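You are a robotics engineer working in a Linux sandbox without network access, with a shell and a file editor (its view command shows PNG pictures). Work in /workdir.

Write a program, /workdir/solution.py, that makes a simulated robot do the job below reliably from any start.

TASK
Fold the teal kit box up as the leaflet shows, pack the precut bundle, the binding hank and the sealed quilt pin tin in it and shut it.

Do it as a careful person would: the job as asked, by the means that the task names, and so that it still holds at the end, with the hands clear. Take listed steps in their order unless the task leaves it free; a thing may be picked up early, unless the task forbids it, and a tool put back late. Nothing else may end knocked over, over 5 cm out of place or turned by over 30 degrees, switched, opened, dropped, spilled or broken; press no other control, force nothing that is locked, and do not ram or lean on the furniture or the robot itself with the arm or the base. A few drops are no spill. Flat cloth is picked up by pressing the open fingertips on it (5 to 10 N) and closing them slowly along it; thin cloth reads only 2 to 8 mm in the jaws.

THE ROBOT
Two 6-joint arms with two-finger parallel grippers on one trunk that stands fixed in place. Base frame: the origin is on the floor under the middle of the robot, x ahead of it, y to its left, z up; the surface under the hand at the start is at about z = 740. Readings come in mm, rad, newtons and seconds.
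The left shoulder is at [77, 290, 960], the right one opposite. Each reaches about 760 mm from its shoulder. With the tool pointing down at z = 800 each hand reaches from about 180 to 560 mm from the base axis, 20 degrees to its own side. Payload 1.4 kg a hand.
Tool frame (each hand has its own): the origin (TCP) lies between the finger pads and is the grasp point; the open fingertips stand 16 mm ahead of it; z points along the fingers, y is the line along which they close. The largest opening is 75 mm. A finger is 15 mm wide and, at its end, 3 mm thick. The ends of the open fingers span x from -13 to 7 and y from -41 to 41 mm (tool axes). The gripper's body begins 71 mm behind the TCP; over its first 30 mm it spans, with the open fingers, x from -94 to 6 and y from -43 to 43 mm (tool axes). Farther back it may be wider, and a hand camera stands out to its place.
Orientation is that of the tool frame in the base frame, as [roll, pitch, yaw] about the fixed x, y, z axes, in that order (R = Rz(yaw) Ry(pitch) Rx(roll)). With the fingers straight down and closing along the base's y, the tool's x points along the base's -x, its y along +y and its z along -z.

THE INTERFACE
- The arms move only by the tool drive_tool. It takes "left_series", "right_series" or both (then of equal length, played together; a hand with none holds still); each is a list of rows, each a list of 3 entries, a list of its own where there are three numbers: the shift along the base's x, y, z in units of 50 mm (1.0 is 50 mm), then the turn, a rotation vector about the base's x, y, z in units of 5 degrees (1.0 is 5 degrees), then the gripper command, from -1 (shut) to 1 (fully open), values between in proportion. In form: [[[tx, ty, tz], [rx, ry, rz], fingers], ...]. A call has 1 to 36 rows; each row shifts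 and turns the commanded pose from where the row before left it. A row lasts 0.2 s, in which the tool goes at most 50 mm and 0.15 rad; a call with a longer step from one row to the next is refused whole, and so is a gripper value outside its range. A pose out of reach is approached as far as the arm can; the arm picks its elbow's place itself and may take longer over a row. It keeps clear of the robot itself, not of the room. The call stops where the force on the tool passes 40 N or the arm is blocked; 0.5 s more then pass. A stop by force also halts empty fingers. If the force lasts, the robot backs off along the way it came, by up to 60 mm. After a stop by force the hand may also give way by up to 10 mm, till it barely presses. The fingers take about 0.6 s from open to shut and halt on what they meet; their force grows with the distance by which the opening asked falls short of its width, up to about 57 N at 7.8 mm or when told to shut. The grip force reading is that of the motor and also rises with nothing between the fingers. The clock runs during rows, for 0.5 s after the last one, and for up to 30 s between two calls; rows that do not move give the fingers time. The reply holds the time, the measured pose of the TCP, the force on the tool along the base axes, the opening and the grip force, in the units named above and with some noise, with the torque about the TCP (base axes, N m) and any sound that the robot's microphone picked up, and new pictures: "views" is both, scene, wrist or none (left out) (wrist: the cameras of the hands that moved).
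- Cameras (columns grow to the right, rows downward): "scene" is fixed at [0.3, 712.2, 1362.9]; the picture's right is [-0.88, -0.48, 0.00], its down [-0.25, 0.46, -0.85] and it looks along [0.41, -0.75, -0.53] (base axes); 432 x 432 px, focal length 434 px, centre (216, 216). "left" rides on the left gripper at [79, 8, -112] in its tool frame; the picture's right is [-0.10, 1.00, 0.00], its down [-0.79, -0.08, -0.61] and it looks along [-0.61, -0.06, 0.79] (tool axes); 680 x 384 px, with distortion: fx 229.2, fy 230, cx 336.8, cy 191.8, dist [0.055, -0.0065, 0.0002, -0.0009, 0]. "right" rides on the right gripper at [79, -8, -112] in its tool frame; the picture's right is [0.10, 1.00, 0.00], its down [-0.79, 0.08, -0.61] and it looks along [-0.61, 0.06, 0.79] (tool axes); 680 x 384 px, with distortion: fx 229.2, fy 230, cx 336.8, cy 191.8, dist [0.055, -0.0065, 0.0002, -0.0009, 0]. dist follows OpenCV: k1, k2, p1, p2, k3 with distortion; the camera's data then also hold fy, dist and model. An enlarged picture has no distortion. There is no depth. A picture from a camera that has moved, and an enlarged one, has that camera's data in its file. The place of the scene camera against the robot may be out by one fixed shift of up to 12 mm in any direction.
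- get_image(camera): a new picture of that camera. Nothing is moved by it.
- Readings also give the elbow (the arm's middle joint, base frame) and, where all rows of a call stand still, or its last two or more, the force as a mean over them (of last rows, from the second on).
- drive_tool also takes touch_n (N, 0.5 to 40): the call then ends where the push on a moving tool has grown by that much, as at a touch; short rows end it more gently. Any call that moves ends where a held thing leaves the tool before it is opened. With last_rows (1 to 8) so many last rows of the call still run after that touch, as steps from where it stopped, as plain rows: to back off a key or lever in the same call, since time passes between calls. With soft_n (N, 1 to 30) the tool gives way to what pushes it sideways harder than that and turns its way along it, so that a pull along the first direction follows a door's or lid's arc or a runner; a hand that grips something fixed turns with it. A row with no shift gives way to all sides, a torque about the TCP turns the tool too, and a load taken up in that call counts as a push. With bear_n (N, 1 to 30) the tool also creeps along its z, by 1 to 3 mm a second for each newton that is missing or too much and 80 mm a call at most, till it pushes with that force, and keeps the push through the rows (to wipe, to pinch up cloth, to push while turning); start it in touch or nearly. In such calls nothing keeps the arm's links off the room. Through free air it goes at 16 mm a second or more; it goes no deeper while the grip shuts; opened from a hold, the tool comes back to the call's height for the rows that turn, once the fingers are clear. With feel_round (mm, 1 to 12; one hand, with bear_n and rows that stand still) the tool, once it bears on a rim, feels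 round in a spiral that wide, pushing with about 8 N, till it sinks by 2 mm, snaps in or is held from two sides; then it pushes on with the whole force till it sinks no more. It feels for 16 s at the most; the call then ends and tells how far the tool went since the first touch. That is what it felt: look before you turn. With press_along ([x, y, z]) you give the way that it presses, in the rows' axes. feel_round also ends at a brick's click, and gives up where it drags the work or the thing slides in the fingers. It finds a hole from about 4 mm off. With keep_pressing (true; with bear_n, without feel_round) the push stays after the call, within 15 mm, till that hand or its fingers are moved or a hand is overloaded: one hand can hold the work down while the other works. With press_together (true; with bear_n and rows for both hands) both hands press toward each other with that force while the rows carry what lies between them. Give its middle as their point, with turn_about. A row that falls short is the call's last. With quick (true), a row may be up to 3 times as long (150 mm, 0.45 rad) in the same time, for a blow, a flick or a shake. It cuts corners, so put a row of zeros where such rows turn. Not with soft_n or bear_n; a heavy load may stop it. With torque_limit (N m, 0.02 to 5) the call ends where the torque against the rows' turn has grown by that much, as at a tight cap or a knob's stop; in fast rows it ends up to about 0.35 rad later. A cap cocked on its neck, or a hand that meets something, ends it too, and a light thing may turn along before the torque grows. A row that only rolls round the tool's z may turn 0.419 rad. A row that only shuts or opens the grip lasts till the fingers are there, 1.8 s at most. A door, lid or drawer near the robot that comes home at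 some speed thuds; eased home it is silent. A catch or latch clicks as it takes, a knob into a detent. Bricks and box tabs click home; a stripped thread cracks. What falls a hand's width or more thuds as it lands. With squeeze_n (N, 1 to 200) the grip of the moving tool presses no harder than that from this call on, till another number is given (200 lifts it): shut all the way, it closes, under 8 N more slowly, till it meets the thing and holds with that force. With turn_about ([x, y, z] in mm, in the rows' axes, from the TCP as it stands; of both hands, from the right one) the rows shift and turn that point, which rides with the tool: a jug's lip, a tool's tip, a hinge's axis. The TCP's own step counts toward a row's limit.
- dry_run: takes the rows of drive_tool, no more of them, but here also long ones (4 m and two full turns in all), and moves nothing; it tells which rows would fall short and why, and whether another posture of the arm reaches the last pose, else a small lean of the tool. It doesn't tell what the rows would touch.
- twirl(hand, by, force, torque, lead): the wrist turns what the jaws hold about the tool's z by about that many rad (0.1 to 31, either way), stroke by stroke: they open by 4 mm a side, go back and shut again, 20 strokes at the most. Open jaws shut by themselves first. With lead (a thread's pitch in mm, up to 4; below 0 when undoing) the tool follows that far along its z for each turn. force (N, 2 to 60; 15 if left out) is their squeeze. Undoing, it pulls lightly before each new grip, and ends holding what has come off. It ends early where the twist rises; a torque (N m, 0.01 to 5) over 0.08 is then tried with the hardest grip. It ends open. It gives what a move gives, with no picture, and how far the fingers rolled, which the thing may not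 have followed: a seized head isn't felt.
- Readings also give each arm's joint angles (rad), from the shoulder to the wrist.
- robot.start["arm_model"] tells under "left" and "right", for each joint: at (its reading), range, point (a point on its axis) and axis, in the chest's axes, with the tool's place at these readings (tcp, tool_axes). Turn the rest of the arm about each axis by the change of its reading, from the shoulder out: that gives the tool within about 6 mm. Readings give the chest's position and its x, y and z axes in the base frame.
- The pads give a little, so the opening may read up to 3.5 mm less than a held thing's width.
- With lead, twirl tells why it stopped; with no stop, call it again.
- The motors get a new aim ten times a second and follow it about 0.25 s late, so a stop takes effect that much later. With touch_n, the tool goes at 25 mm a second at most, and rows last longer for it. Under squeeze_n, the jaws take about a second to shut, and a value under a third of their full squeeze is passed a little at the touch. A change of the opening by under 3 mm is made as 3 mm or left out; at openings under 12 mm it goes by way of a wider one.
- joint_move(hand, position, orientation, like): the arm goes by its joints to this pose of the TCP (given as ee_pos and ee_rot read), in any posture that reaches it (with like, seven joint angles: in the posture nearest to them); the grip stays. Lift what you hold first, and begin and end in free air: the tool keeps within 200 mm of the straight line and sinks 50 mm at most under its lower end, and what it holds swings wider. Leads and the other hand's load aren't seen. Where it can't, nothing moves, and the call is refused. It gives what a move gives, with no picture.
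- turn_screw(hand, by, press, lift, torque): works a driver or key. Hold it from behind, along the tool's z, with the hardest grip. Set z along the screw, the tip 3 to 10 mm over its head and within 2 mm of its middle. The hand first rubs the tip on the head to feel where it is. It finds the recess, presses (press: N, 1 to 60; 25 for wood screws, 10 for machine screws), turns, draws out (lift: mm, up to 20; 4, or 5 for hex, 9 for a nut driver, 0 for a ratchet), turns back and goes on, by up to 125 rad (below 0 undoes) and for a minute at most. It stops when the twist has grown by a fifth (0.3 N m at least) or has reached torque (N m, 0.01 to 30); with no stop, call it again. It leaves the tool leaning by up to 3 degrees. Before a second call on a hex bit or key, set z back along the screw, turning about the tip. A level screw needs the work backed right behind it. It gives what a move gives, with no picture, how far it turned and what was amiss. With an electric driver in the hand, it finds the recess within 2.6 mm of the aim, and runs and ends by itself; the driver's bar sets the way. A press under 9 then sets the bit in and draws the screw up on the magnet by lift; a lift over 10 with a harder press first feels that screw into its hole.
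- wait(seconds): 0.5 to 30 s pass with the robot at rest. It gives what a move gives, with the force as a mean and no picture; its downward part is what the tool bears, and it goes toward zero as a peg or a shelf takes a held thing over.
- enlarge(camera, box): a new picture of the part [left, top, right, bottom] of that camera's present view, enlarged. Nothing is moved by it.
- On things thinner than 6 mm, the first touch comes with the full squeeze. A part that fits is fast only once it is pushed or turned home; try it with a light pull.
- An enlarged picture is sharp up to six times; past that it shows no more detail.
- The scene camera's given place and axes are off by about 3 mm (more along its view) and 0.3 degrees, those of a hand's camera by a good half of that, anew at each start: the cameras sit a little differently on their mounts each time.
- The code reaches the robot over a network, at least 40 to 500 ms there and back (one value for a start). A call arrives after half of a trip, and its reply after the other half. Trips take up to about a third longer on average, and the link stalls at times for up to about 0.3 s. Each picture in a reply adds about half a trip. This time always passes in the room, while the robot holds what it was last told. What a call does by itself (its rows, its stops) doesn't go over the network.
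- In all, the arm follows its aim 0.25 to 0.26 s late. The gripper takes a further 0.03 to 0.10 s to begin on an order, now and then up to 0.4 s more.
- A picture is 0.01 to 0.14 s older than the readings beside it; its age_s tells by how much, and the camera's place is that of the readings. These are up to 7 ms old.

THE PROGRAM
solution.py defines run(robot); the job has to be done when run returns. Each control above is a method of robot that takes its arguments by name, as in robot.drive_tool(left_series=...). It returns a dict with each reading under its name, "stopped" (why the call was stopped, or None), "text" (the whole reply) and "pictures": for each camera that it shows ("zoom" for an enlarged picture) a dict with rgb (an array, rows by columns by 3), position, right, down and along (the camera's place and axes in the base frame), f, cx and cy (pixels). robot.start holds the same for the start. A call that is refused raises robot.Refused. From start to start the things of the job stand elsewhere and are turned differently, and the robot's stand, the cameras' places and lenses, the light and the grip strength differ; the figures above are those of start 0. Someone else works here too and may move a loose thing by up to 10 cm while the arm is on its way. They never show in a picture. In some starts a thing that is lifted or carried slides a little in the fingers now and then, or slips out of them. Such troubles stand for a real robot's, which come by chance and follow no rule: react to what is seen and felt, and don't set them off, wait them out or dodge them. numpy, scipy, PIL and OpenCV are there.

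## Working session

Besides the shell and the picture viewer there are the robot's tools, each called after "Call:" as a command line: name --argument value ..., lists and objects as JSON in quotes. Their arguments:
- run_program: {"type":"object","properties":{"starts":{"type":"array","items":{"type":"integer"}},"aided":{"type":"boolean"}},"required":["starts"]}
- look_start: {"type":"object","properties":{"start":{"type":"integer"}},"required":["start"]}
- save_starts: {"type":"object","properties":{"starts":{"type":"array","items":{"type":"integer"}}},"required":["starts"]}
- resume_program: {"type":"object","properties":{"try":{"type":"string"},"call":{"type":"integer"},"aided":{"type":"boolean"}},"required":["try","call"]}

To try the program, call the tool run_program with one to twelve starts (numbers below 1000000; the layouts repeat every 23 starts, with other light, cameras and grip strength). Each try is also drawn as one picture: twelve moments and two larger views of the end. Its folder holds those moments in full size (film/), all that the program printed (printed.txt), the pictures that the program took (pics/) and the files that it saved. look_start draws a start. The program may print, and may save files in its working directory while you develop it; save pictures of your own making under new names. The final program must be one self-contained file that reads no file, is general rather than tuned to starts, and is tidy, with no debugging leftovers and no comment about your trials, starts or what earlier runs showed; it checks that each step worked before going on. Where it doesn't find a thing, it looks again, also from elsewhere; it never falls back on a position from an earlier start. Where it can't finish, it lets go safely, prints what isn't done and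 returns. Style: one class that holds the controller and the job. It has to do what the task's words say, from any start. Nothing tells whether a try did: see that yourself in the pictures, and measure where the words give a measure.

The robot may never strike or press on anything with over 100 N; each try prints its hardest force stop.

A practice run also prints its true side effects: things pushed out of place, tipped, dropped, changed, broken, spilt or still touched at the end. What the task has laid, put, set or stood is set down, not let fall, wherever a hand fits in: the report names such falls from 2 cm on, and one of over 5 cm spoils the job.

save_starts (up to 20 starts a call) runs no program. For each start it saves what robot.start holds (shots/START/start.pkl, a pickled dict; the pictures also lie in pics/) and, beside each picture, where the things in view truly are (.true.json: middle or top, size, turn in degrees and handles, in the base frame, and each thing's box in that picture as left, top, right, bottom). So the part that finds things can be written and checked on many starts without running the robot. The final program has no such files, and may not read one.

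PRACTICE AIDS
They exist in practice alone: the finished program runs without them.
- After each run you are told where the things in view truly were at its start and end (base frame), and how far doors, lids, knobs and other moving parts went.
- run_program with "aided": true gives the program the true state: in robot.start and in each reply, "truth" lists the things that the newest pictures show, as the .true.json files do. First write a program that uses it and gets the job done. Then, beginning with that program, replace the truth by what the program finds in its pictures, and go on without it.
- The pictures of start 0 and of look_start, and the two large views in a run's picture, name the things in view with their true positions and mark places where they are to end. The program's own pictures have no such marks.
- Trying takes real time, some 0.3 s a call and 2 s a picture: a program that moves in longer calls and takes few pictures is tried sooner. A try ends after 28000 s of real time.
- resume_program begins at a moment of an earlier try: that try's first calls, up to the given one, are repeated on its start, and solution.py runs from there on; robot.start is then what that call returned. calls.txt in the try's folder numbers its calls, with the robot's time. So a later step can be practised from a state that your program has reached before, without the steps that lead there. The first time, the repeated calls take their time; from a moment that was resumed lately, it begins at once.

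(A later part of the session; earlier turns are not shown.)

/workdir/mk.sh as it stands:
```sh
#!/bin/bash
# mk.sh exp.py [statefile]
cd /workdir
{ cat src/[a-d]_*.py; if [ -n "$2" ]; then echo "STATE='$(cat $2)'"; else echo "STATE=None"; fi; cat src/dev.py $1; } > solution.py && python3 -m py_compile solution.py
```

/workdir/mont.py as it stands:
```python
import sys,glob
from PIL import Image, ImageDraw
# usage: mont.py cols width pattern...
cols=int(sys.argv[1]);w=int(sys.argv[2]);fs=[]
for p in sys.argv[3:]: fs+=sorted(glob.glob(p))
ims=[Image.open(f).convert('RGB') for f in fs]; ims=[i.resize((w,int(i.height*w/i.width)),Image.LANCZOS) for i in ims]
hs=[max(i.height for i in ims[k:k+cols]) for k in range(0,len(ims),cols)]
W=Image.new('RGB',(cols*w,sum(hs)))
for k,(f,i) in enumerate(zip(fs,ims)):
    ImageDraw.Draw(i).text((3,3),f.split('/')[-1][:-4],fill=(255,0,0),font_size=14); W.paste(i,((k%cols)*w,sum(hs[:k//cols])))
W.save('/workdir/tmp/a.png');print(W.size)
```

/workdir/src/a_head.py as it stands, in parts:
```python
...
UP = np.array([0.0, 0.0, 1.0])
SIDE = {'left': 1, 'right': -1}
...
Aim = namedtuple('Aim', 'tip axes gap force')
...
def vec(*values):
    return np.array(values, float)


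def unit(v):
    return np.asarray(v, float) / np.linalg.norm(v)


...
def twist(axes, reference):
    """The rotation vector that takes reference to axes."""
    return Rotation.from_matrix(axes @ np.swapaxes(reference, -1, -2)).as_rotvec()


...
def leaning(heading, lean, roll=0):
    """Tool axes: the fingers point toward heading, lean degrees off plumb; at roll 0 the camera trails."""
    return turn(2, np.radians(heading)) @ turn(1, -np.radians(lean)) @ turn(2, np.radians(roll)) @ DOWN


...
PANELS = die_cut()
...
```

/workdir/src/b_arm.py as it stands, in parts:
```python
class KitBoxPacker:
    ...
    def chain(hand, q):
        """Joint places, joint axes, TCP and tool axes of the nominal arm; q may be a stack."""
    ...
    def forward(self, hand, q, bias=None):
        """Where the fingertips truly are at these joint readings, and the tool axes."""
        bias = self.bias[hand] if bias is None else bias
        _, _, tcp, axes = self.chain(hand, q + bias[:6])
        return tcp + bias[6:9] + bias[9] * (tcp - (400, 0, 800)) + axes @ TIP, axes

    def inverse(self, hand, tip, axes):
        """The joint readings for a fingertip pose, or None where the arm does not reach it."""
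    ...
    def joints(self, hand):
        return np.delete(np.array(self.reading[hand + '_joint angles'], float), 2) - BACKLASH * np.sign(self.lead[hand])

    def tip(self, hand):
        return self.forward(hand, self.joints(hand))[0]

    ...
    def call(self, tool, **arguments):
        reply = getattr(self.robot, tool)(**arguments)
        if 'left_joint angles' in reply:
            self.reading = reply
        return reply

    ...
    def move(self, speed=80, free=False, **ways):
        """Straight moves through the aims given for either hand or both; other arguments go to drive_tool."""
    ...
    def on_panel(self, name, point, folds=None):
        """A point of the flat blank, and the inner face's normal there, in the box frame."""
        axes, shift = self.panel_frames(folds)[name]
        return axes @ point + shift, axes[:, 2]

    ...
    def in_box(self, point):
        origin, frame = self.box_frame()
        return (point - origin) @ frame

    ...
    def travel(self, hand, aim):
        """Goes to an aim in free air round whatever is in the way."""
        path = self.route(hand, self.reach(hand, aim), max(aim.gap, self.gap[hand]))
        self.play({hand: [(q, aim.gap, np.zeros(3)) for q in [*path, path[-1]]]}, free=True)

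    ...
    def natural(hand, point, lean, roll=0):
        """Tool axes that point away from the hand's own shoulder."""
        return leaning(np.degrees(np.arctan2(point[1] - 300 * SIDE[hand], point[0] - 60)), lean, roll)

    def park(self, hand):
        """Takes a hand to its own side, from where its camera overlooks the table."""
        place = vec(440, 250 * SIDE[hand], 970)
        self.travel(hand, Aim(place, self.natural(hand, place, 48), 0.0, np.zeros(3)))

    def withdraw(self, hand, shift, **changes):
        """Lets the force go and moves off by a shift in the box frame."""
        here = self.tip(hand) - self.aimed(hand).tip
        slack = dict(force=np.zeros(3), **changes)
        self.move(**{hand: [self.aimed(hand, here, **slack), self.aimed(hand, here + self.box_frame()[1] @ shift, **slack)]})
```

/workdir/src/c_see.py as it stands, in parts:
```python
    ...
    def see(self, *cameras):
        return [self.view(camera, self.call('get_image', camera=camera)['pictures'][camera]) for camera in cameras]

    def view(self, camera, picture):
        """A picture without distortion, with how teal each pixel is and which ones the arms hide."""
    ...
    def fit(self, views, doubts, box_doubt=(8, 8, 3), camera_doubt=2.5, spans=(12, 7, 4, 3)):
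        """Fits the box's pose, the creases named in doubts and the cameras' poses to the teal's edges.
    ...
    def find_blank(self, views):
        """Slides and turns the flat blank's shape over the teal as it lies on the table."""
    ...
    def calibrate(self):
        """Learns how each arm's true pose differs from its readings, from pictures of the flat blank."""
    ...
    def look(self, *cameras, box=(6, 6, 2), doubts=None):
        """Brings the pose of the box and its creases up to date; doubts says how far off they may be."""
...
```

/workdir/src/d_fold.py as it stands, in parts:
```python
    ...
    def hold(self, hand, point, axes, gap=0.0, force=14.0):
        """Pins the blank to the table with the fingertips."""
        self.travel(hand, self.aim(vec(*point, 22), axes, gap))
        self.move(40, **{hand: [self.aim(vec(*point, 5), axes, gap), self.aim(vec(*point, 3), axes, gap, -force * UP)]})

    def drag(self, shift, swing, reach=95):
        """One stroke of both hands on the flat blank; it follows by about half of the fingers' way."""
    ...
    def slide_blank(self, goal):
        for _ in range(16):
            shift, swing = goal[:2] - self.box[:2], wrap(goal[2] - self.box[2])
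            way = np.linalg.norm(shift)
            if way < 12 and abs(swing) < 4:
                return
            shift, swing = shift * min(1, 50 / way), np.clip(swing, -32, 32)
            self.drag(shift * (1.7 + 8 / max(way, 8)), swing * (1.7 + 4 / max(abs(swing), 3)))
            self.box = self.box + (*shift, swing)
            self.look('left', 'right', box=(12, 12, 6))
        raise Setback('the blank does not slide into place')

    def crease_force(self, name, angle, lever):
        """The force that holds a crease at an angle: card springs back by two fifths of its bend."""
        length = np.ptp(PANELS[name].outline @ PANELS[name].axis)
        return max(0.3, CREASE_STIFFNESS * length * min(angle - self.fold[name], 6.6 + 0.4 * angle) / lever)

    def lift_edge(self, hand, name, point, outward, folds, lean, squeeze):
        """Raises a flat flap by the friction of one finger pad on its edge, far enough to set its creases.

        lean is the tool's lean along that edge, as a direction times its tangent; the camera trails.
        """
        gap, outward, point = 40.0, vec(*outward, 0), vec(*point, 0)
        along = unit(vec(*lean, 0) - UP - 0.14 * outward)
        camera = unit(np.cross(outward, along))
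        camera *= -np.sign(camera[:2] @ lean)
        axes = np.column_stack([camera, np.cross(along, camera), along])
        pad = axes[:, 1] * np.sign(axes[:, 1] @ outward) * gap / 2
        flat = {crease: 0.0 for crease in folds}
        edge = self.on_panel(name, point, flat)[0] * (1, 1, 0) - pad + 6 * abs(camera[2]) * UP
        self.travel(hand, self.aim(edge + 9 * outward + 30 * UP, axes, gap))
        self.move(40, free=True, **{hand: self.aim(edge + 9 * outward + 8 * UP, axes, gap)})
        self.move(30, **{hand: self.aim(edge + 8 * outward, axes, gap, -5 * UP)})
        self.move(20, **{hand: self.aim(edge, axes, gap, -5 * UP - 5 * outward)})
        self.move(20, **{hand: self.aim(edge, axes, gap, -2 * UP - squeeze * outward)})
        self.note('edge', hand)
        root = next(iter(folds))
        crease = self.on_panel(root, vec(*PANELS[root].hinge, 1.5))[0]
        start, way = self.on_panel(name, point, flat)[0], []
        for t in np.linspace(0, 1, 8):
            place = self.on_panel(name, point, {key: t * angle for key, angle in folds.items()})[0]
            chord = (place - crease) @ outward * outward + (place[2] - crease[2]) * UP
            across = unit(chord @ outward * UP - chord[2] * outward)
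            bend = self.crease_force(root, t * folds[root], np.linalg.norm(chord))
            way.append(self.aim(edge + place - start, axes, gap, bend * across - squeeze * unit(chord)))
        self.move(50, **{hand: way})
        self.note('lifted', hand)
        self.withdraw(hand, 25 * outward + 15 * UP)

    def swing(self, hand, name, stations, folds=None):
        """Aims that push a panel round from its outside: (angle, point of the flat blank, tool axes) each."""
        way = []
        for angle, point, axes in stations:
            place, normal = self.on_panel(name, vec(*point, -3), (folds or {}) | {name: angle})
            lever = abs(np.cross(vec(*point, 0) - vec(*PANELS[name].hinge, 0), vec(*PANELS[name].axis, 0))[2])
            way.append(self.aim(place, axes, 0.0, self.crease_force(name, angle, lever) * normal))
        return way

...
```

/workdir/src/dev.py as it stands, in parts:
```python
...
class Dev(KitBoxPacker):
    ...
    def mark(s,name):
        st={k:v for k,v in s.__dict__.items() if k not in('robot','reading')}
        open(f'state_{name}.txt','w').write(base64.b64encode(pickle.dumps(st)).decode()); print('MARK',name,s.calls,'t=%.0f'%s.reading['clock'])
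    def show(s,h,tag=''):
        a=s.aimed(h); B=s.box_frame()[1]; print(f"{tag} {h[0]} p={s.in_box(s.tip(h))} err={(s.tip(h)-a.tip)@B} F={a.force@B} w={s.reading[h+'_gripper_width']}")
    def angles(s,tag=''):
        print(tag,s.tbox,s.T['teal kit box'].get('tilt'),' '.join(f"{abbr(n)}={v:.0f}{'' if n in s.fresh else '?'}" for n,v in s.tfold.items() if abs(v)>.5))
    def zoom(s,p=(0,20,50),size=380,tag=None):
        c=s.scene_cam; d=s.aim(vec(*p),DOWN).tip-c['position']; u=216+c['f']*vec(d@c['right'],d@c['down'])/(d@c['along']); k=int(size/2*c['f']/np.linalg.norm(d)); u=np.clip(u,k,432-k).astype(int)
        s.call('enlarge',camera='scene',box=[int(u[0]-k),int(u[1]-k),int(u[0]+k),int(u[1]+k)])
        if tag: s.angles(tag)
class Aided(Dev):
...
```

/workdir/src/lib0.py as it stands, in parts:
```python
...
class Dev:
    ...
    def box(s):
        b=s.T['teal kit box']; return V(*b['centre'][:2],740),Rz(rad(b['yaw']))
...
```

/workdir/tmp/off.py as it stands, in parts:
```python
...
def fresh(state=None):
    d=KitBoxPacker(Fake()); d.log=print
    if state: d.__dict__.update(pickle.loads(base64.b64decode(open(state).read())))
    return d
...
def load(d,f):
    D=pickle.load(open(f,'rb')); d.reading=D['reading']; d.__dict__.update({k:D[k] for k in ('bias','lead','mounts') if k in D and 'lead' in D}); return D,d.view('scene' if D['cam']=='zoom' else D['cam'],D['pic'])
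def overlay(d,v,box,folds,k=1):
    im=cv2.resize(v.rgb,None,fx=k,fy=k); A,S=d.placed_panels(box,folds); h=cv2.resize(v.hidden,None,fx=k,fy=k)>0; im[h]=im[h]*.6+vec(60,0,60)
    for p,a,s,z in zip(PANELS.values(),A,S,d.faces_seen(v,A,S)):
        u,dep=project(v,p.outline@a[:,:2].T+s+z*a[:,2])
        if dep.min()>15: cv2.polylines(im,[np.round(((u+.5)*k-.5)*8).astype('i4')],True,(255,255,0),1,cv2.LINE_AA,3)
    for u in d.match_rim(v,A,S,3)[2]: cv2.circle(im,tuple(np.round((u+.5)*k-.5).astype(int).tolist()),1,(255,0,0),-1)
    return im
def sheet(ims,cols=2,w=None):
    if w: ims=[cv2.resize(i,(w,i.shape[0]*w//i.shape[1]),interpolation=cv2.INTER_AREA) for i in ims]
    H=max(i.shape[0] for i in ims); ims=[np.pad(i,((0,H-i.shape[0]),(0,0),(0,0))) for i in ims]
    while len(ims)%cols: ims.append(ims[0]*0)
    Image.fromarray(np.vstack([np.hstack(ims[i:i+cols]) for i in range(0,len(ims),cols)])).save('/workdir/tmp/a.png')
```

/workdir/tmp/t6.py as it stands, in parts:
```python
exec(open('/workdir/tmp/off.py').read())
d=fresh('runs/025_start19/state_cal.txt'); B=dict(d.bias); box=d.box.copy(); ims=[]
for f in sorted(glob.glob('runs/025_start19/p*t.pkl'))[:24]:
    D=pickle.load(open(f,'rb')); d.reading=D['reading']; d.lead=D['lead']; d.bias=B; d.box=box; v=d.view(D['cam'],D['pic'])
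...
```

View /workdir/tmp/a.png

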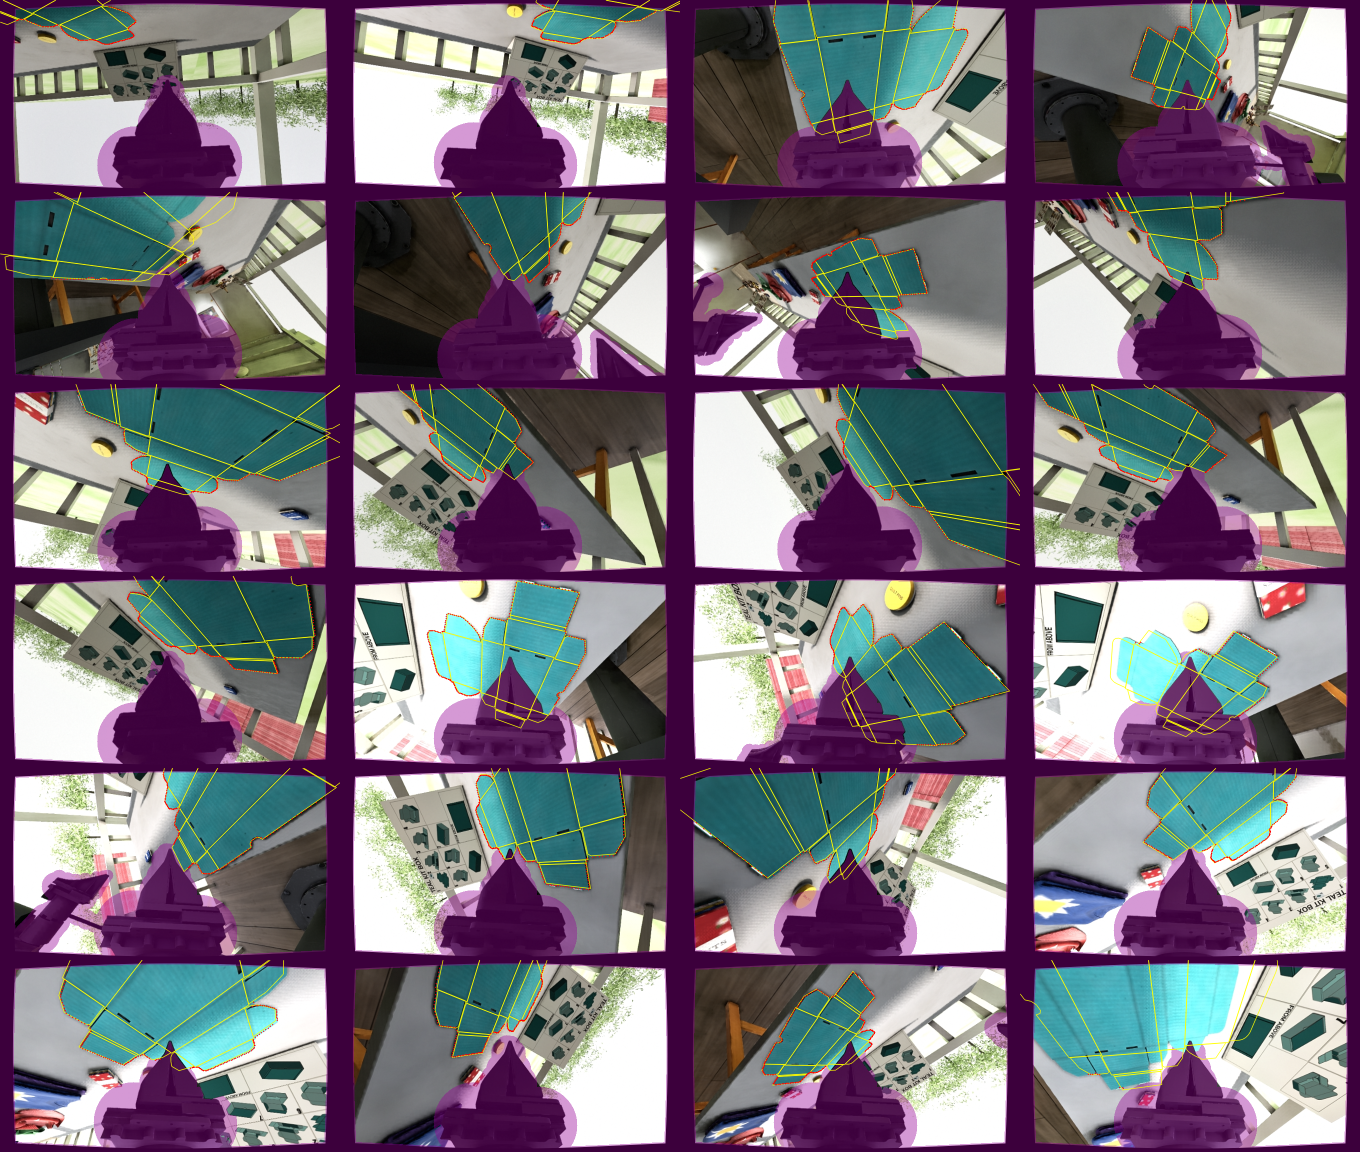

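```bash
cd /workdir && cat > tmp/t7.py <<'E'
exec(open('/workdir/tmp/off.py').read())
for f in sorted(glob.glob('runs/025_start19/p*t.pkl'))[2:24]:
    D=pickle.load(open(f,'rb')); r=D['reading']; h=D['cam']; p=D['pic']
    T=Rotation.from_euler('xyz',r[h+'_ee_rot']).as_matrix(); m=(np.array(p['position'])-r[h+'_ee_pos'])@T
    print(f[-13:-4],p['age_s'],m,r['text'][:60].replace('\n','|'), (D['q'][h]*1000).round())
print(r['text']); print(p.keys())
E
python3 tmp/t7.py; sed -n 4,30p runs/025_start19/calls.txt | tr '\n' ';'
```

```text
p004_left 0.084 [  78.4    6.9 -112.6] clock: 13.2|left_ee_pos: [420.2, 12.7, 839.6]|left_ee_rot: [ [ 805.  879. 1154. 1007. 1797. -591.]
p005_left 0.093 [  78.     8.2 -112.6] clock: 18.4|left_ee_pos: [400.8, 183.2, 890.6]|left_ee_rot:  [  317.  -116.  2606.   -89.  1292. -1839.]
p006_left 0.089 [  80.8    4.9 -108.2] clock: 24.7|left_ee_pos: [553.5, 4.1, 859.2]|left_ee_rot: [2 [  418.  1245.   401.  1279.   904. -1637.]
p007_left 0.077 [  78.2    7.1 -112.3] clock: 29.9|left_ee_pos: [323.1, -27.7, 865.4]|left_ee_rot:  [1102.  401. 1948.  325. 1930. -791.]
p008_left 0.1 [  79.4    6.8 -111.5] clock: 36.1|left_ee_pos: [346.0, 130.3, 891.8]|left_ee_rot:  [ 251.  425. 1782.  929.  955.  -65.]
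p009_left 0.085 [  79.9    7.1 -111.8] clock: 39.2|left_ee_pos: [545.4, 141.6, 849.1]|left_ee_rot:  [  94.  921. 1180.  700.  897.  300.]
p010_left 0.083 [  79.6    6.7 -112.3] clock: 42.9|left_ee_pos: [477.2, -85.4, 846.8]|left_ee_rot:  [ 753. 1207.  471. 1197. 1848. 1255.]
p011_left 0.092 [  80.1    7.5 -112. ] clock: 49.1|left_ee_pos: [300.2, 114.7, 882.8]|left_ee_rot:  [ 518. -139. 2435.  396. 1569. 1297.]
p012_left 0.09 [  79.9    7.5 -112.4] clock: 52.6|left_ee_pos: [466.8, -22.9, 833.4]|left_ee_rot:  [ 622.  596. 2131. -557. 1684. 1389.]
p013_left 0.091 [  79.9    8.  -112.3] clock: 55.9|left_ee_pos: [321.7, 41.1, 887.8]|left_ee_rot: [ [ 826.  268. 1888.  805. 1934. 1489.]
p014_left 0.079 [  79.9    8.  -112.7] clock: 59.0|left_ee_pos: [436.1, -85.8, 878.4]|left_ee_rot:  [ 962.  783. 1281.  759. 2363. 1850.]
015_right 0.071 [  78.9   -7.9 -112.8] clock: 71.0|left_ee_pos: [430.8, 256.3, 969.9]|left_ee_rot:  [  379.   612.  1468.   887.  1640. -1363.]
016_right 0.069 [  79.    -8.5 -112.7] clock: 74.5|left_ee_pos: [430.7, 256.5, 969.7]|left_ee_rot:  [  167.   451.  2197.  -347.  1210. -1820.]
017_right 0.091 [  79.3   -7.6 -113.2] clock: 79.7|left_ee_pos: [430.5, 256.8, 969.5]|left_ee_rot:  [  231.  1132.   579.  1354.  1544. -1800.]
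018_right 0.077 [  79.    -8.1 -112.5] clock: 86.2|left_ee_pos: [430.0, 257.1, 969.4]|left_ee_rot:  [  950.   113.  2571.  -459.  1953. -1400.]
019_right 0.076 [  78.8   -7.8 -112.4] clock: 91.9|left_ee_pos: [429.9, 257.3, 969.3]|left_ee_rot:  [ 994.  987.  929. 1134. 2379. -112.]
020_right 0.093 [  78.6   -7.5 -112.9] clock: 99.4|left_ee_pos: [429.7, 257.4, 969.2]|left_ee_rot:  [ -67. 1086. 1096.  894.  594.  216.]
021_right 0.067 [  78.7   -7.7 -112.1] clock: 103.4|left_ee_pos: [429.6, 257.5, 969.1]|left_ee_rot: [ 152.  266. 1948.  634. 1417.  834.]
022_right 0.089 [  78.7   -8.  -112.8] clock: 106.6|left_ee_pos: [429.5, 257.6, 969.1]|left_ee_rot: [ 444.  777. 1286.  935. 1694. 1136.]
023_right 0.094 [  78.9   -7.3 -112.4] clock: 111.6|left_ee_pos: [429.7, 257.5, 969.1]|left_ee_rot: [  34.   53. 2690. -428. 1170. 1202.]
024_right 0.082 [  78.6   -8.2 -112.2] clock: 116.0|left_ee_pos: [429.7, 257.6, 969.1]|left_ee_rot: [ 988.  350. 1824.  559. 1960. 1721.]
025_right 0.098 [  79.    -8.  -111.3] clock: 120.8|left_ee_pos: [429.6, 257.6, 969.1]|left_ee_rot: [ 385. 1181.  518. 1325. 1620. 1888.]
clock: 120.8
left_ee_pos: [429.6, 257.6, 969.1]
left_ee_rot: [3.135, 0.775, 2.986]
left_contact_force: [2.1, -1.3, 0.6]
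left_ft_torque: [0.05, 0.09, 0.04]
left_gripper_width: 0.0
left_grip_force: 45.6
left_joint angles: [0.106, -0.12, 0.0, 2.133, 0.354, 1.545, -0.035]
left_elbow: [48.1, 301.0, 1221.9]
right_ee_pos: [564.3, -60.5, 849.4]
right_ee_rot: [3.014, 0.007, 1.63]
right_contact_force: [-9.1, -4.4, -1.4]
right_ft_torque: [-0.06, -0.04, 0.04]
right_gripper_width: 0.0
right_grip_force: 42.5
right_joint angles: [0.382, 1.182, 0.0, 0.518, 1.325, 1.618, 1.89]
right_elbow: [305.1, -200.9, 1060.1]
right joints allow a turn about the tool's z of: [0.0, 0.0]
chest position: [0.1, -0.1, 960.0]
chest axes: [[1.0, 0.0, 0.0], [0.0, 1.0, 0.0], [0.0, 0.0, 1.0]]
dict_keys(['position', 'right', 'down', 'along', 'f', 'cx', 'cy', 'fy', 'dist', 'model', 'age_s', 'rgb'])
4 7.0 s get_image;5 7.3 s get_image;6 13.2 s drive_tool;7 13.3 s get_image;8 18.4 s drive_tool;9 18.5 s get_image;10 24.7 s drive_tool;11 24.8 s get_image;12 29.9 s drive_tool;13 30.0 s get_image;14 36.1 s drive_tool;15 36.2 s get_image;16 39.2 s drive_tool;17 39.3 s get_image;18 42.9 s drive_tool;19 43.1 s get_image;20 49.1 s drive_tool;21 49.2 s get_image;22 52.6 s drive_tool;23 52.7 s get_image;24 55.9 s drive_tool;25 56.0 s get_image;26 59.0 s drive_tool;27 59.1 s get_image;28 63.7 s drive_tool;29 71.0 s drive_tool;30 71.1 s get_image;
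```

```bash
cd /workdir && python3 - <<'E'
s=open('src/b_arm.py').read()
s=s.replace("""        place = vec(440, 250 * SIDE[hand], 970)
        self.travel(hand, Aim(place, self.natural(hand, place, 48), 0.0, np.zeros(3)))""","""        self.travel(hand, Aim(vec(330, 300 * SIDE[hand], 920), leaning(-50 * SIDE[hand], 0), 0.0, np.zeros(3)))""")
s=s.replace("for q in [*path, path[-1]]]}","for q in [*path, path[-1], path[-1]]]}")
open('src/b_arm.py','w').write(s)
s=open('src/c_see.py').read()
s=s.replace("""        return [self.view(camera, self.call('get_image', camera=camera)['pictures'][camera]) for camera in cameras]
""","""        views = []
        for camera in cameras:
            for _ in range(4):
                before = [self.joints(hand) for hand in SIDE if hand == camera]
                picture = self.call('get_image', camera=camera)['pictures'][camera]
                if not before or np.abs(self.joints(camera) - before[0]).max() < 0.0025:
                    break
                self.call('wait', seconds=0.5)
            views.append(self.view(camera, picture))
        return views
""")
open('src/c_see.py','w').write(s)
s=open('src/d_fold.py').read()
s=s.replace("self.drag(shift * (1.7 + 8 / max(way, 8)), swing * (1.7 + 4 / max(abs(swing), 3)))","self.drag(shift * (1.25 + 4 / max(way, 8)), swing * (1.55 + 3 / max(abs(swing), 3)))")
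a=s.index("    def lift_edge"); b=s.index("    def swing")
s=s[:a]+'''    def lift_edge(self, hand, name, point, outward, folds, lean, squeeze):
        """Raises a flat flap by the friction of one finger pad on its edge, far enough to set its creases.

        lean is the tool's lean along that edge, as a direction times its tangent; the camera trails.
        """
        gap, outward, point = 40.0, vec(*outward, 0), vec(*point, 0)
        along = unit(vec(*lean, 0) - UP - 0.14 * outward)
        camera = unit(np.cross(outward, along))
        camera *= -np.sign(camera[:2] @ lean)
        axes = np.column_stack([camera, np.cross(along, camera), along])
        pad = axes[:, 1] * np.sign(axes[:, 1] @ outward) * gap / 2
        flat = {crease: 0.0 for crease in folds}
        edge = self.on_panel(name, point, flat)[0] * (1, 1, 0) - pad + 6 * abs(camera[2]) * UP
        self.travel(hand, self.aim(edge + 9 * outward + 30 * UP, axes, gap))
        self.look(hand)
        self.move(40, free=True, **{hand: self.aim(edge + 9 * outward + 8 * UP, axes, gap)})
        self.move(30, **{hand: self.aim(edge + 8 * outward, axes, gap, -4 * UP)})
        self.show(hand, 'down')
        self.move(20, **{hand: self.aim(edge, axes, gap, -3 * UP - 6 * outward)})
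        self.show(hand, 'in')
        edge = self.in_box(self.tip(hand))
        self.move(20, **{hand: self.aim(edge, axes, gap, -1.5 * UP - squeeze * outward)})
        self.show(hand, 'edge')
        root = next(iter(folds))
        crease = self.on_panel(root, vec(*PANELS[root].hinge, 1.5))[0]
        start, way = self.on_panel(name, point, flat)[0], []
        for t in np.linspace(0, 1, 8):
            place = self.on_panel(name, point, {key: t * angle for key, angle in folds.items()})[0]
            chord = (place - crease) @ outward * outward + (place[2] - crease[2]) * UP
            across = unit(chord @ outward * UP - chord[2] * outward)
            bend = self.crease_force(root, t * folds[root], np.linalg.norm(chord))
            way.append(self.aim(edge + place - start, axes, gap, bend * across - squeeze * unit(chord)))
        for aim in way:
            self.move(50, **{hand: aim})
            self.call('get_image', camera=hand); self.show(hand); self.angles()
        self.withdraw(hand, 25 * outward + 15 * UP)

'''+s[b:]
open('src/d_fold.py','w').write(s)
E
cat > src/e1.py <<'E'
def run(robot):
    d=Aided(robot)
    views=[d.view(c,p) for c,p in robot.start['pictures'].items()]; d.find_blank(views); print(d.box)
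    for h in SIDE: d.park(h)
    views=d.see('left','right','scene'); d.find_blank(views); print(d.box)
    d.box=d.fit(views[2:],{},(10,10,4),0.1)[0]; print(d.box,d.tbox)
    d.calibrate(); d.mark('cal')
    d.slide_blank(vec(430,-20,-45)); d.park('left')
    d.hold('right', (-60, -2), leaning(112, 58, 90), force=7)
    d.mark('a')
    d.lift_edge('left', 'tuck', (-40, 283), (0, 1), {'back': 33, 'lid': 27, 'tuck': 9}, (0.55, 0), 2.0)
    d.look('left',doubts={'back':6,'lid':6,'tuck':6})
E
./mk.sh src/e1.py
```

```text
(no output)
```

Call:
run_program --starts '[19]' --aided true

```text
start 19: the program ran to its end; ended at 177 s after 85 calls; force stops 0; side effects: kit box is still touched; picture: runs/026_start19/film.png
truly, at the start (base frame, mm): teal kit box middle [463.0, -45.0, 741.0], turned -81.0 degrees; precut bundle middle [567.0, -341.0, 749.0], turned 65.0 degrees; teal kit box inside top [466.0, -44.0, 743.0], turned -81.0 degrees; binding hank middle [555.0, 411.0, 748.0], turned -178.0 degrees; sealed quilt pin tin middle [630.0, -224.0, 748.0], turned -167.0 degrees; teal kit box left front ear middle [357.0, 61.0, 741.0], turned to -0.0 degrees (shut 90.0, open 0.0); teal kit box left wall top middle [437.0, 113.0, 741.0], turned to 0.0 degrees (shut 90.0, open 0.0); teal kit box left inner wall middle [432.0, 144.0, 741.0], turned to 0.0 degrees (shut 90.0, open 0.0); teal kit box left outer wall middle [442.0, 81.0, 741.0], turned to -0.0 degrees (shut 90.0, open 0.0); teal kit box right front ear middle [396.0, -178.0, 741.0], turned to -0.0 degrees (shut 90.0, open 0.0); teal kit box front wall middle [376.0, -59.0, 741.0], turned to 0.0 degrees (shut 90.0, open 0.0); teal kit box left back ear middle [529.0, 88.0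, 741.0], turned to 0.0 degrees (shut 90.0, open 0.0); teal kit box right outer wall middle [483.0, -171.0, 741.0], turned to -0.0 degrees (shut 90.0, open 0.0); teal kit box right wall top middle [488.0, -203.0, 741.0], turned to 0.0 degrees (shut 90.0, open 0.0); teal kit box right inner wall middle [493.0, -234.0, 741.0], turned to 0.0 degrees (shut 90.0, open 0.0); teal kit box back wall middle [550.0, -31.0, 741.0], turned to -0.0 degrees (shut 90.0, open 0.0)
truly, at the end (base frame, mm): teal kit box middle [427.0, -15.0, 741.0], turned -49.0 degrees; precut bundle middle [567.0, -341.0, 749.0], turned 65.0 degrees; teal kit box inside top [430.0, -12.0, 743.0], turned -49.0 degrees; binding hank middle [555.0, 411.0, 748.0], turned -178.0 degrees; sealed quilt pin tin middle [630.0, -224.0, 748.0], turned -167.0 degrees; teal kit box left outer wall middle [344.0, 82.0, 741.0], turned to 0.0 degrees (shut 90.0, open 0.0); teal kit box front wall middle [361.0, -72.0, 742.0], turned to 0.0 degrees (shut 90.0, open 0.0); teal kit box left front ear middle [282.0, 20.0, 742.0], turned to 0.0 degrees (shut 90.0, open 0.0); teal kit box left wall top middle [323.0, 106.0, 741.0], turned to 0.0 degrees (shut 90.0, open 0.0); teal kit box back wall middle [494.0, 43.0, 741.0], turned to -0.0 degrees (shut 90.0, open 0.0); teal kit box left back ear middle [414.0, 133.0, 742.0], turned to 0.0 degrees (shut 90.0, open 0.0); teal kit box left inner wall middle [302.0, 130.0, 741.0], turned to -0.0 degrees (shut 90.0, open 0.0); teal kit box right outer wall middle [510.0, -111.0, 742.0], turned to 0.0 degrees (shut 90.0, open 0.0); teal kit box right front ear middle [441.0, -163.0, 742.0], turned to 0.0 degrees (shut 90.0, open 0.0); teal kit box lid middle [559.0,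 99.0, 741.0], turned to 0.0 degrees (shut 90.0, open 0.0); teal kit box left lid wing middle [489.0, 182.0, 742.0], turned to 0.0 degrees (shut 90.0, open 0.0)
truly, parts that move: teal kit box left front ear turns from 90 (shut) to 0 (open) degrees: -0 at the start, -0 to -0 on the way, 0 at the end; teal kit box left wall top turns from 90 (shut) to 0 (open) degrees: 0 at the start, 0 to 0 on the way, 0 at the end; teal kit box left inner wall turns from 90 (shut) to 0 (open) degrees: 0 at the start, 0 to 0 on the way, -0 at the end; teal kit box left outer wall turns from 90 (shut) to 0 (open) degrees: -0 at the start, -0 to -0 on the way, 0 at the end; teal kit box right front ear turns from 90 (shut) to 0 (open) degrees: -0 at the start, -0 to -0 on the way, 0 at the end; teal kit box front wall turns from 90 (shut) to 0 (open) degrees: 0 at the start, 0 to 0 on the way, 0 at the end; teal kit box left back ear turns from 90 (shut) to 0 (open) degrees: 0 at the start, 0 to 0 on the way, 0 at the end; teal kit box right outer wall turns from 90 (shut) to 0 (open) degrees: -0 at the start, -0 to -0 on the way, 0 at the end
[450. -50. -80.]
[455. -50. -80.]
[458.  -45.8 -80.5] [463. -45. -81.]
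calibrated [11, 11] [ 1.   1.1  1.2  1.2  1.2  1.4  1.6  1.7  1.8  1.9  2.   2.   2.   2.1  2.1  2.4  3.   3.2  4.9  5.  29.2 55.4] [468.2 -45.7 -80.3] {'left': array([ -0. ,   0. ,   0. ,  -0.1,   0. ,   0. , -11.4,  -2.1,   5.6,  -0. ,  -1.3,   1.2,   0.1,  -0. ,  -0. ,  -0. ]), 'right': array([  0. ,   0. ,  -0. ,  -0.1,   0. ,  -0.1, -15.7,   1.7,   3.9,  -0. ,  -0.4,   0.3,   2.3,   0. ,   0. ,  -0. ])}
MARK cal 51 t=125
  seen 358 0.93 [1.1 1.1 0.2]
look [432.9 -15.3 -48.8] [ 5.9 -0.3  0.2] 
MARK a 61 t=151
  seen 49 0.47 [2.6 2.1 0.6]
look [405.9  -2.3 -43.6] [-21.1  12.7   5.4] 
down l p=[-41.1 265.4  17.3] err=[ 0.1 -5.7 12.2] F=[ 0.  0. -4.] w=39.5
in l p=[-52.  251.    6.3] err=[-10.8 -12.1   1.3] F=[ 0. -6. -3.] w=40.2
edge l p=[-50.1 250.3   6.7] err=[ 1.8 -0.7  0.4] F=[-0.  -2.  -1.5] w=39.9
 l p=[-50.2 250.5   6.3] err=[ 1.7 -0.5 -0.1] F=[ 0.  -2.   0.3] w=40.2
 [427. -15. -49.] 0 
 l p=[-55.7 232.4  26.5] err=[ -3.7 -16.6 -10.5] F=[-0. -2.  0.] w=39.9
 [427. -15. -49.] 0 
 l p=[-58.6 225.9  53.7] err=[ -6.6 -16.7 -13.3] F=[-0.  -2.  -0.2] w=39.9
 [427. -15. -49.] 0 
 l p=[-60.  216.1  81.1] err=[ -8.  -15.9 -14.7] F=[ 0.  -2.  -0.5] w=39.9
 [427. -15. -49.] 0 
 l p=[-59.2 200.9 106.8] err=[ -7.2 -16.3 -15.7] F=[-0.  -1.9 -0.8] w=39.9
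 [427. -15. -49.] 0 
 l p=[-57.  186.3 134.1] err=[ -5.  -12.6 -12.8] F=[-0.  -1.8 -1. ] w=39.9
 [427. -15. -49.] 0 
 l p=[-57.3 166.7 156.3] err=[ -5.3 -10.6 -11.9] F=[ 0.  -1.7 -1.2] w=39.9
 [427. -15. -49.] 0 
 l p=[-57.2 145.2 173.4] err=[ -5.2  -7.6 -12.6] F=[-0.  -1.5 -1.4] w=39.9
 [427. -15. -49.] 0 
  seen 146 0.99 [2.7 2.1 0.6 1.7 2.1 2.5]
look [428.6 -14.3 -47.8] [1.6 0.7 1.2] back=4/-0 lid=-3/0 tuck=-3/0
```

```bash
cd /workdir && cut -c1-200 runs/026_start19/printed.txt | head -22; python3 mont.py 3 440 $(ls runs/026_start19/p*left.png | tail -9)
```

```text
[450. -50. -80.]
[455. -50. -80.]
[458.  -45.8 -80.5] [463. -45. -81.]
calibrated [11, 11] [ 1.   1.1  1.2  1.2  1.2  1.4  1.6  1.7  1.8  1.9  2.   2.   2.   2.1  2.1  2.4  3.   3.2  4.9  5.  29.2 55.4] [468.2 -45.7 -80.3] {'left': array([ -0. ,   0. ,   0. ,  -0.1,   0.
MARK cal 51 t=125
  seen 358 0.93 [1.1 1.1 0.2]
look [432.9 -15.3 -48.8] [ 5.9 -0.3  0.2] 
MARK a 61 t=151
  seen 49 0.47 [2.6 2.1 0.6]
look [405.9  -2.3 -43.6] [-21.1  12.7   5.4] 
down l p=[-41.1 265.4  17.3] err=[ 0.1 -5.7 12.2] F=[ 0.  0. -4.] w=39.5
in l p=[-52.  251.    6.3] err=[-10.8 -12.1   1.3] F=[ 0. -6. -3.] w=40.2
edge l p=[-50.1 250.3   6.7] err=[ 1.8 -0.7  0.4] F=[-0.  -2.  -1.5] w=39.9
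 l p=[-50.2 250.5   6.3] err=[ 1.7 -0.5 -0.1] F=[ 0.  -2.   0.3] w=40.2
 [427. -15. -49.] 0 
 l p=[-55.7 232.4  26.5] err=[ -3.7 -16.6 -10.5] F=[-0. -2.  0.] w=39.9
 [427. -15. -49.] 0 
 l p=[-58.6 225.9  53.7] err=[ -6.6 -16.7 -13.3] F=[-0.  -2.  -0.2] w=39.9
 [427. -15. -49.] 0 
 l p=[-60.  216.1  81.1] err=[ -8.  -15.9 -14.7] F=[ 0.  -2.  -0.5] w=39.9
 [427. -15. -49.] 0 
 l p=[-59.2 200.9 106.8] err=[ -7.2 -16.3 -15.7] F=[-0.  -1.9 -0.8] w=39.9
(1320, 744)
```

View /workdir/tmp/a.png

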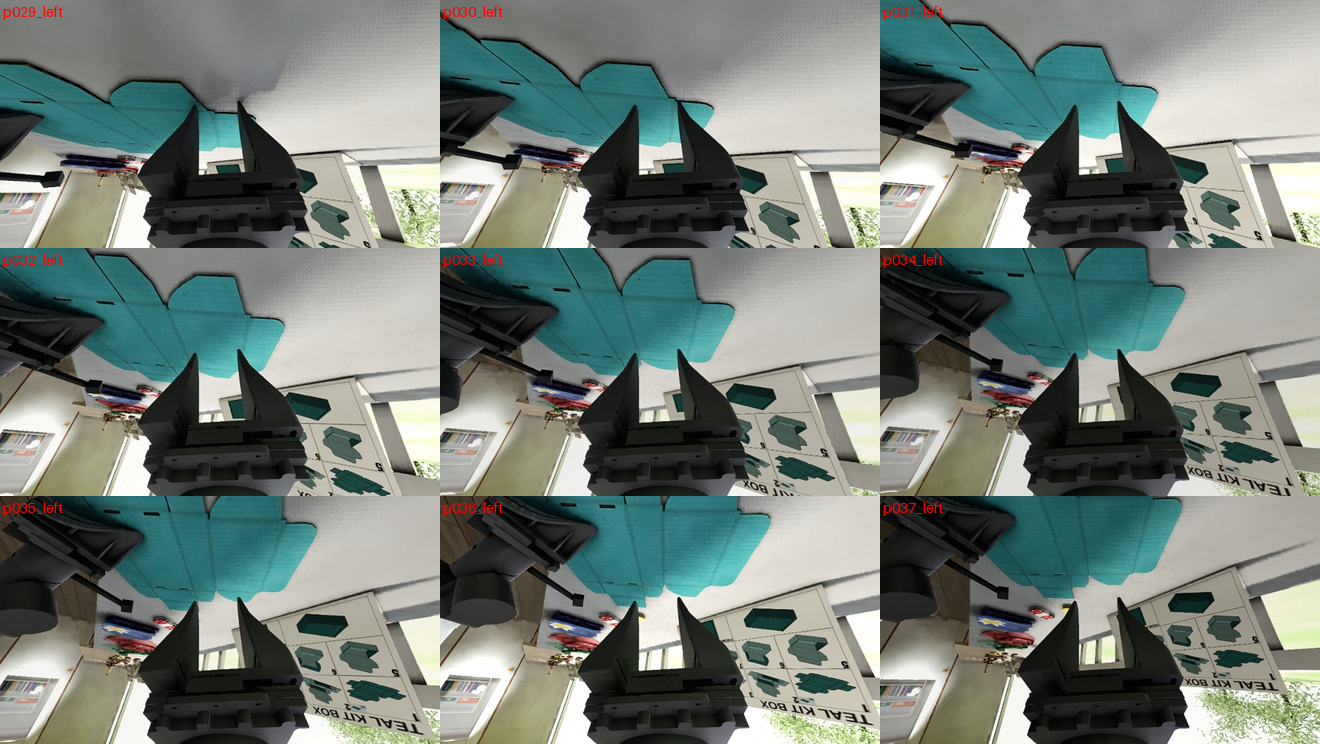

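```bash
cd /workdir && grep -n "def margin" -A5 src/lib0.py; cat > tmp/t7.py <<'E'
exec(open('/workdir/tmp/off.py').read())
d=fresh('runs/026_start19/state_a.txt'); box=d.box.copy(); ims=[]
for f in sorted(glob.glob('runs/026_start19/p*t.pkl'))[-10:]:
    D,v=load(d,f); r=D['reading']; h=D['cam']; p=D['pic']; d.box=box
    T=Rotation.from_euler('xyz',r[h+'_ee_rot']).as_matrix(); m=(np.array(p['position'])-r[h+'_ee_pos'])@T
    _,_,(w,),res,sp=d.fit([v],{},(1e-3,)*3,30,(20,12,7,4,3,3))
    print(f[-13:-4],r['clock'],m,(D['q'][h]*1000).round(),len(res),'%.2f'%((abs(res)<1).mean()),w.place-v.place,np.degrees(twist(w.axes,v.axes))); ims.append(overlay(d,v,box,{}))
sheet(ims[:2],2)
E
python3 tmp/t7.py; sed -n 61,70p runs/026_start19/calls.txt | tr '\n' ';'
```

```text
35:def margin(h,p,R):
36-    q=ik(h,p,R)
37-    return -9 if q is None else min((q-LIM[:,0]).min(),(LIM[:,1]-q).min())
38-def project(c,P):
39-    d=np.asarray(P,float)-c['position']; z=d@c['along']; x=(d@c['right'])/z; y=(d@c['down'])/z
40-    if 'dist' in c:
p028_left 155.8 [  82.3    6.8 -107.4] [  87. 1411.  363. 1157. 1142. -744.] 92 0.83 [-5.3 18.8  7.3] [-4.  -8.6  3.2]
p029_left 163.0 [  79.3    6.4 -111.4] [  64.  936. 1391.  550. 1133. -677.] 128 0.93 [2.3 1.6 0.3] [0.  0.  0.1]
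p030_left 164.7 [  79.5    5.8 -112.2] [  79.  886. 1391.  649. 1119. -655.] 144 0.88 [ 0.5 -0.2  1.2] [0.  0.4 0.1]
p031_left 166.5 [  79.5    6.5 -112.2] [  90.  828. 1375.  738. 1131. -651.] 154 0.88 [-0.1  0.4  1.6] [0.1 0.3 0.2]
p032_left 168.3 [  79.3    6.8 -112. ] [ 107.  760. 1379.  799. 1141. -632.] 158 0.92 [ 0.1 -0.2  2.1] [0.1 0.2 0.1]
p033_left 170.1 [  79.3    6.6 -112.3] [ 135.  690. 1393.  843. 1148. -606.] 155 0.91 [-0.1  0.1  2.1] [0.2 0.2 0.3]
p034_left 171.8 [  79.4    6.7 -111.8] [ 165.  621. 1398.  883. 1157. -574.] 151 0.97 [ 0.  -0.6  3.1] [0.2 0.3 0.3]
p035_left 173.6 [  79.5    6.3 -112.2] [ 206.  554. 1414.  918. 1178. -531.] 136 0.99 [ 0.4 -0.6  3. ] [0.3 0.4 0.3]
p036_left 175.3 [  79.4    6.4 -111.8] [ 250.  493. 1440.  935. 1192. -489.] 140 0.98 [-1.6 -0.9  3.5] [0.4 0.2 0.4]
p037_left 176.9 [  80.6    6.6 -111.3] [ 202.  477. 1391.  934. 1203. -529.] 150 1.00 [-1.   2.7 -1. ] [-0.1  0.4 -0.2]
61 151.1 s drive_tool;62 155.8 s drive_tool;63 155.9 s get_image;64 158.4 s drive_tool;65 159.5 s drive_tool;66 160.5 s drive_tool;67 162.2 s drive_tool;68 163.0 s drive_tool;69 163.1 s get_image;70 164.7 s drive_tool;
```

View /workdir/tmp/a.png

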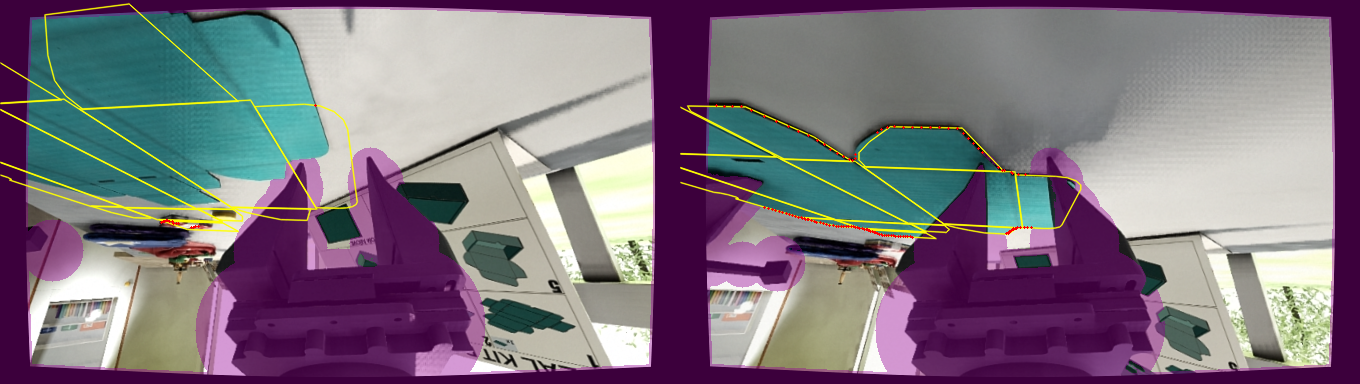

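```bash
cd /workdir && cat > tmp/t8.py <<'E'
exec(open('/workdir/tmp/off.py').read())
d=fresh('runs/026_start19/state_a.txt')
for f in sorted(glob.glob('runs/026_start19/p*t.pkl'))[-10:-8]:
    D=pickle.load(open(f,'rb')); r=D['reading']; q=D['q']['left']; P,A,tcp,R=d.chain('left',q); t,R=d.forward('left',q)
    print(r['left_ee_pos'],r['left_ee_rot'],r['left_joint angles'],r['left_elbow'],tcp,P[2],P[3],d.in_box(t),np.linalg.norm(P[3]-P[1]),d.inverse('left',t,R)*1000)
E
python3 tmp/t8.py; python3 - <<'E'
import pickle
s=pickle.load(open('/workdir/shots/19/start.pkl','rb'))
for j in s['arm_model']['left']['joints'] if 'joints' in s['arm_model']['left'] else s['arm_model']['left']: print(j)
E
```

```text
[604.7, 211.3, 771.9] [-2.962, 0.445, 2.311] [0.084, 1.412, 0.0, 0.363, 1.157, 1.14, -0.742] [340.0, 276.0, 1001.9] [604.9 210.3 772.1] [ 339.6  275.6 1002. ] [ 590.7  253.7 1011.3] [-46.2 274.7  21.8] 515.2672150626531 [  87.  1410.4  364.2 1156.4 1142.  -744. ]
[537.5, 225.3, 755.8] [-2.967, 0.481, 2.384] [0.061, 0.935, 0.0, 1.391, 0.55, 1.131, -0.679] [292.1, 286.1, 1117.3] [536.7 223.9 755. ] [ 292.1  285.1 1116.6] [511.  271.1 992.1] [-100.6  233.     6.3] 433.1554759562279 [  64.   935.9 1391.1  549.9 1133.  -677. ]
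at
range
point
axis
slides
tcp
tool_axes
```

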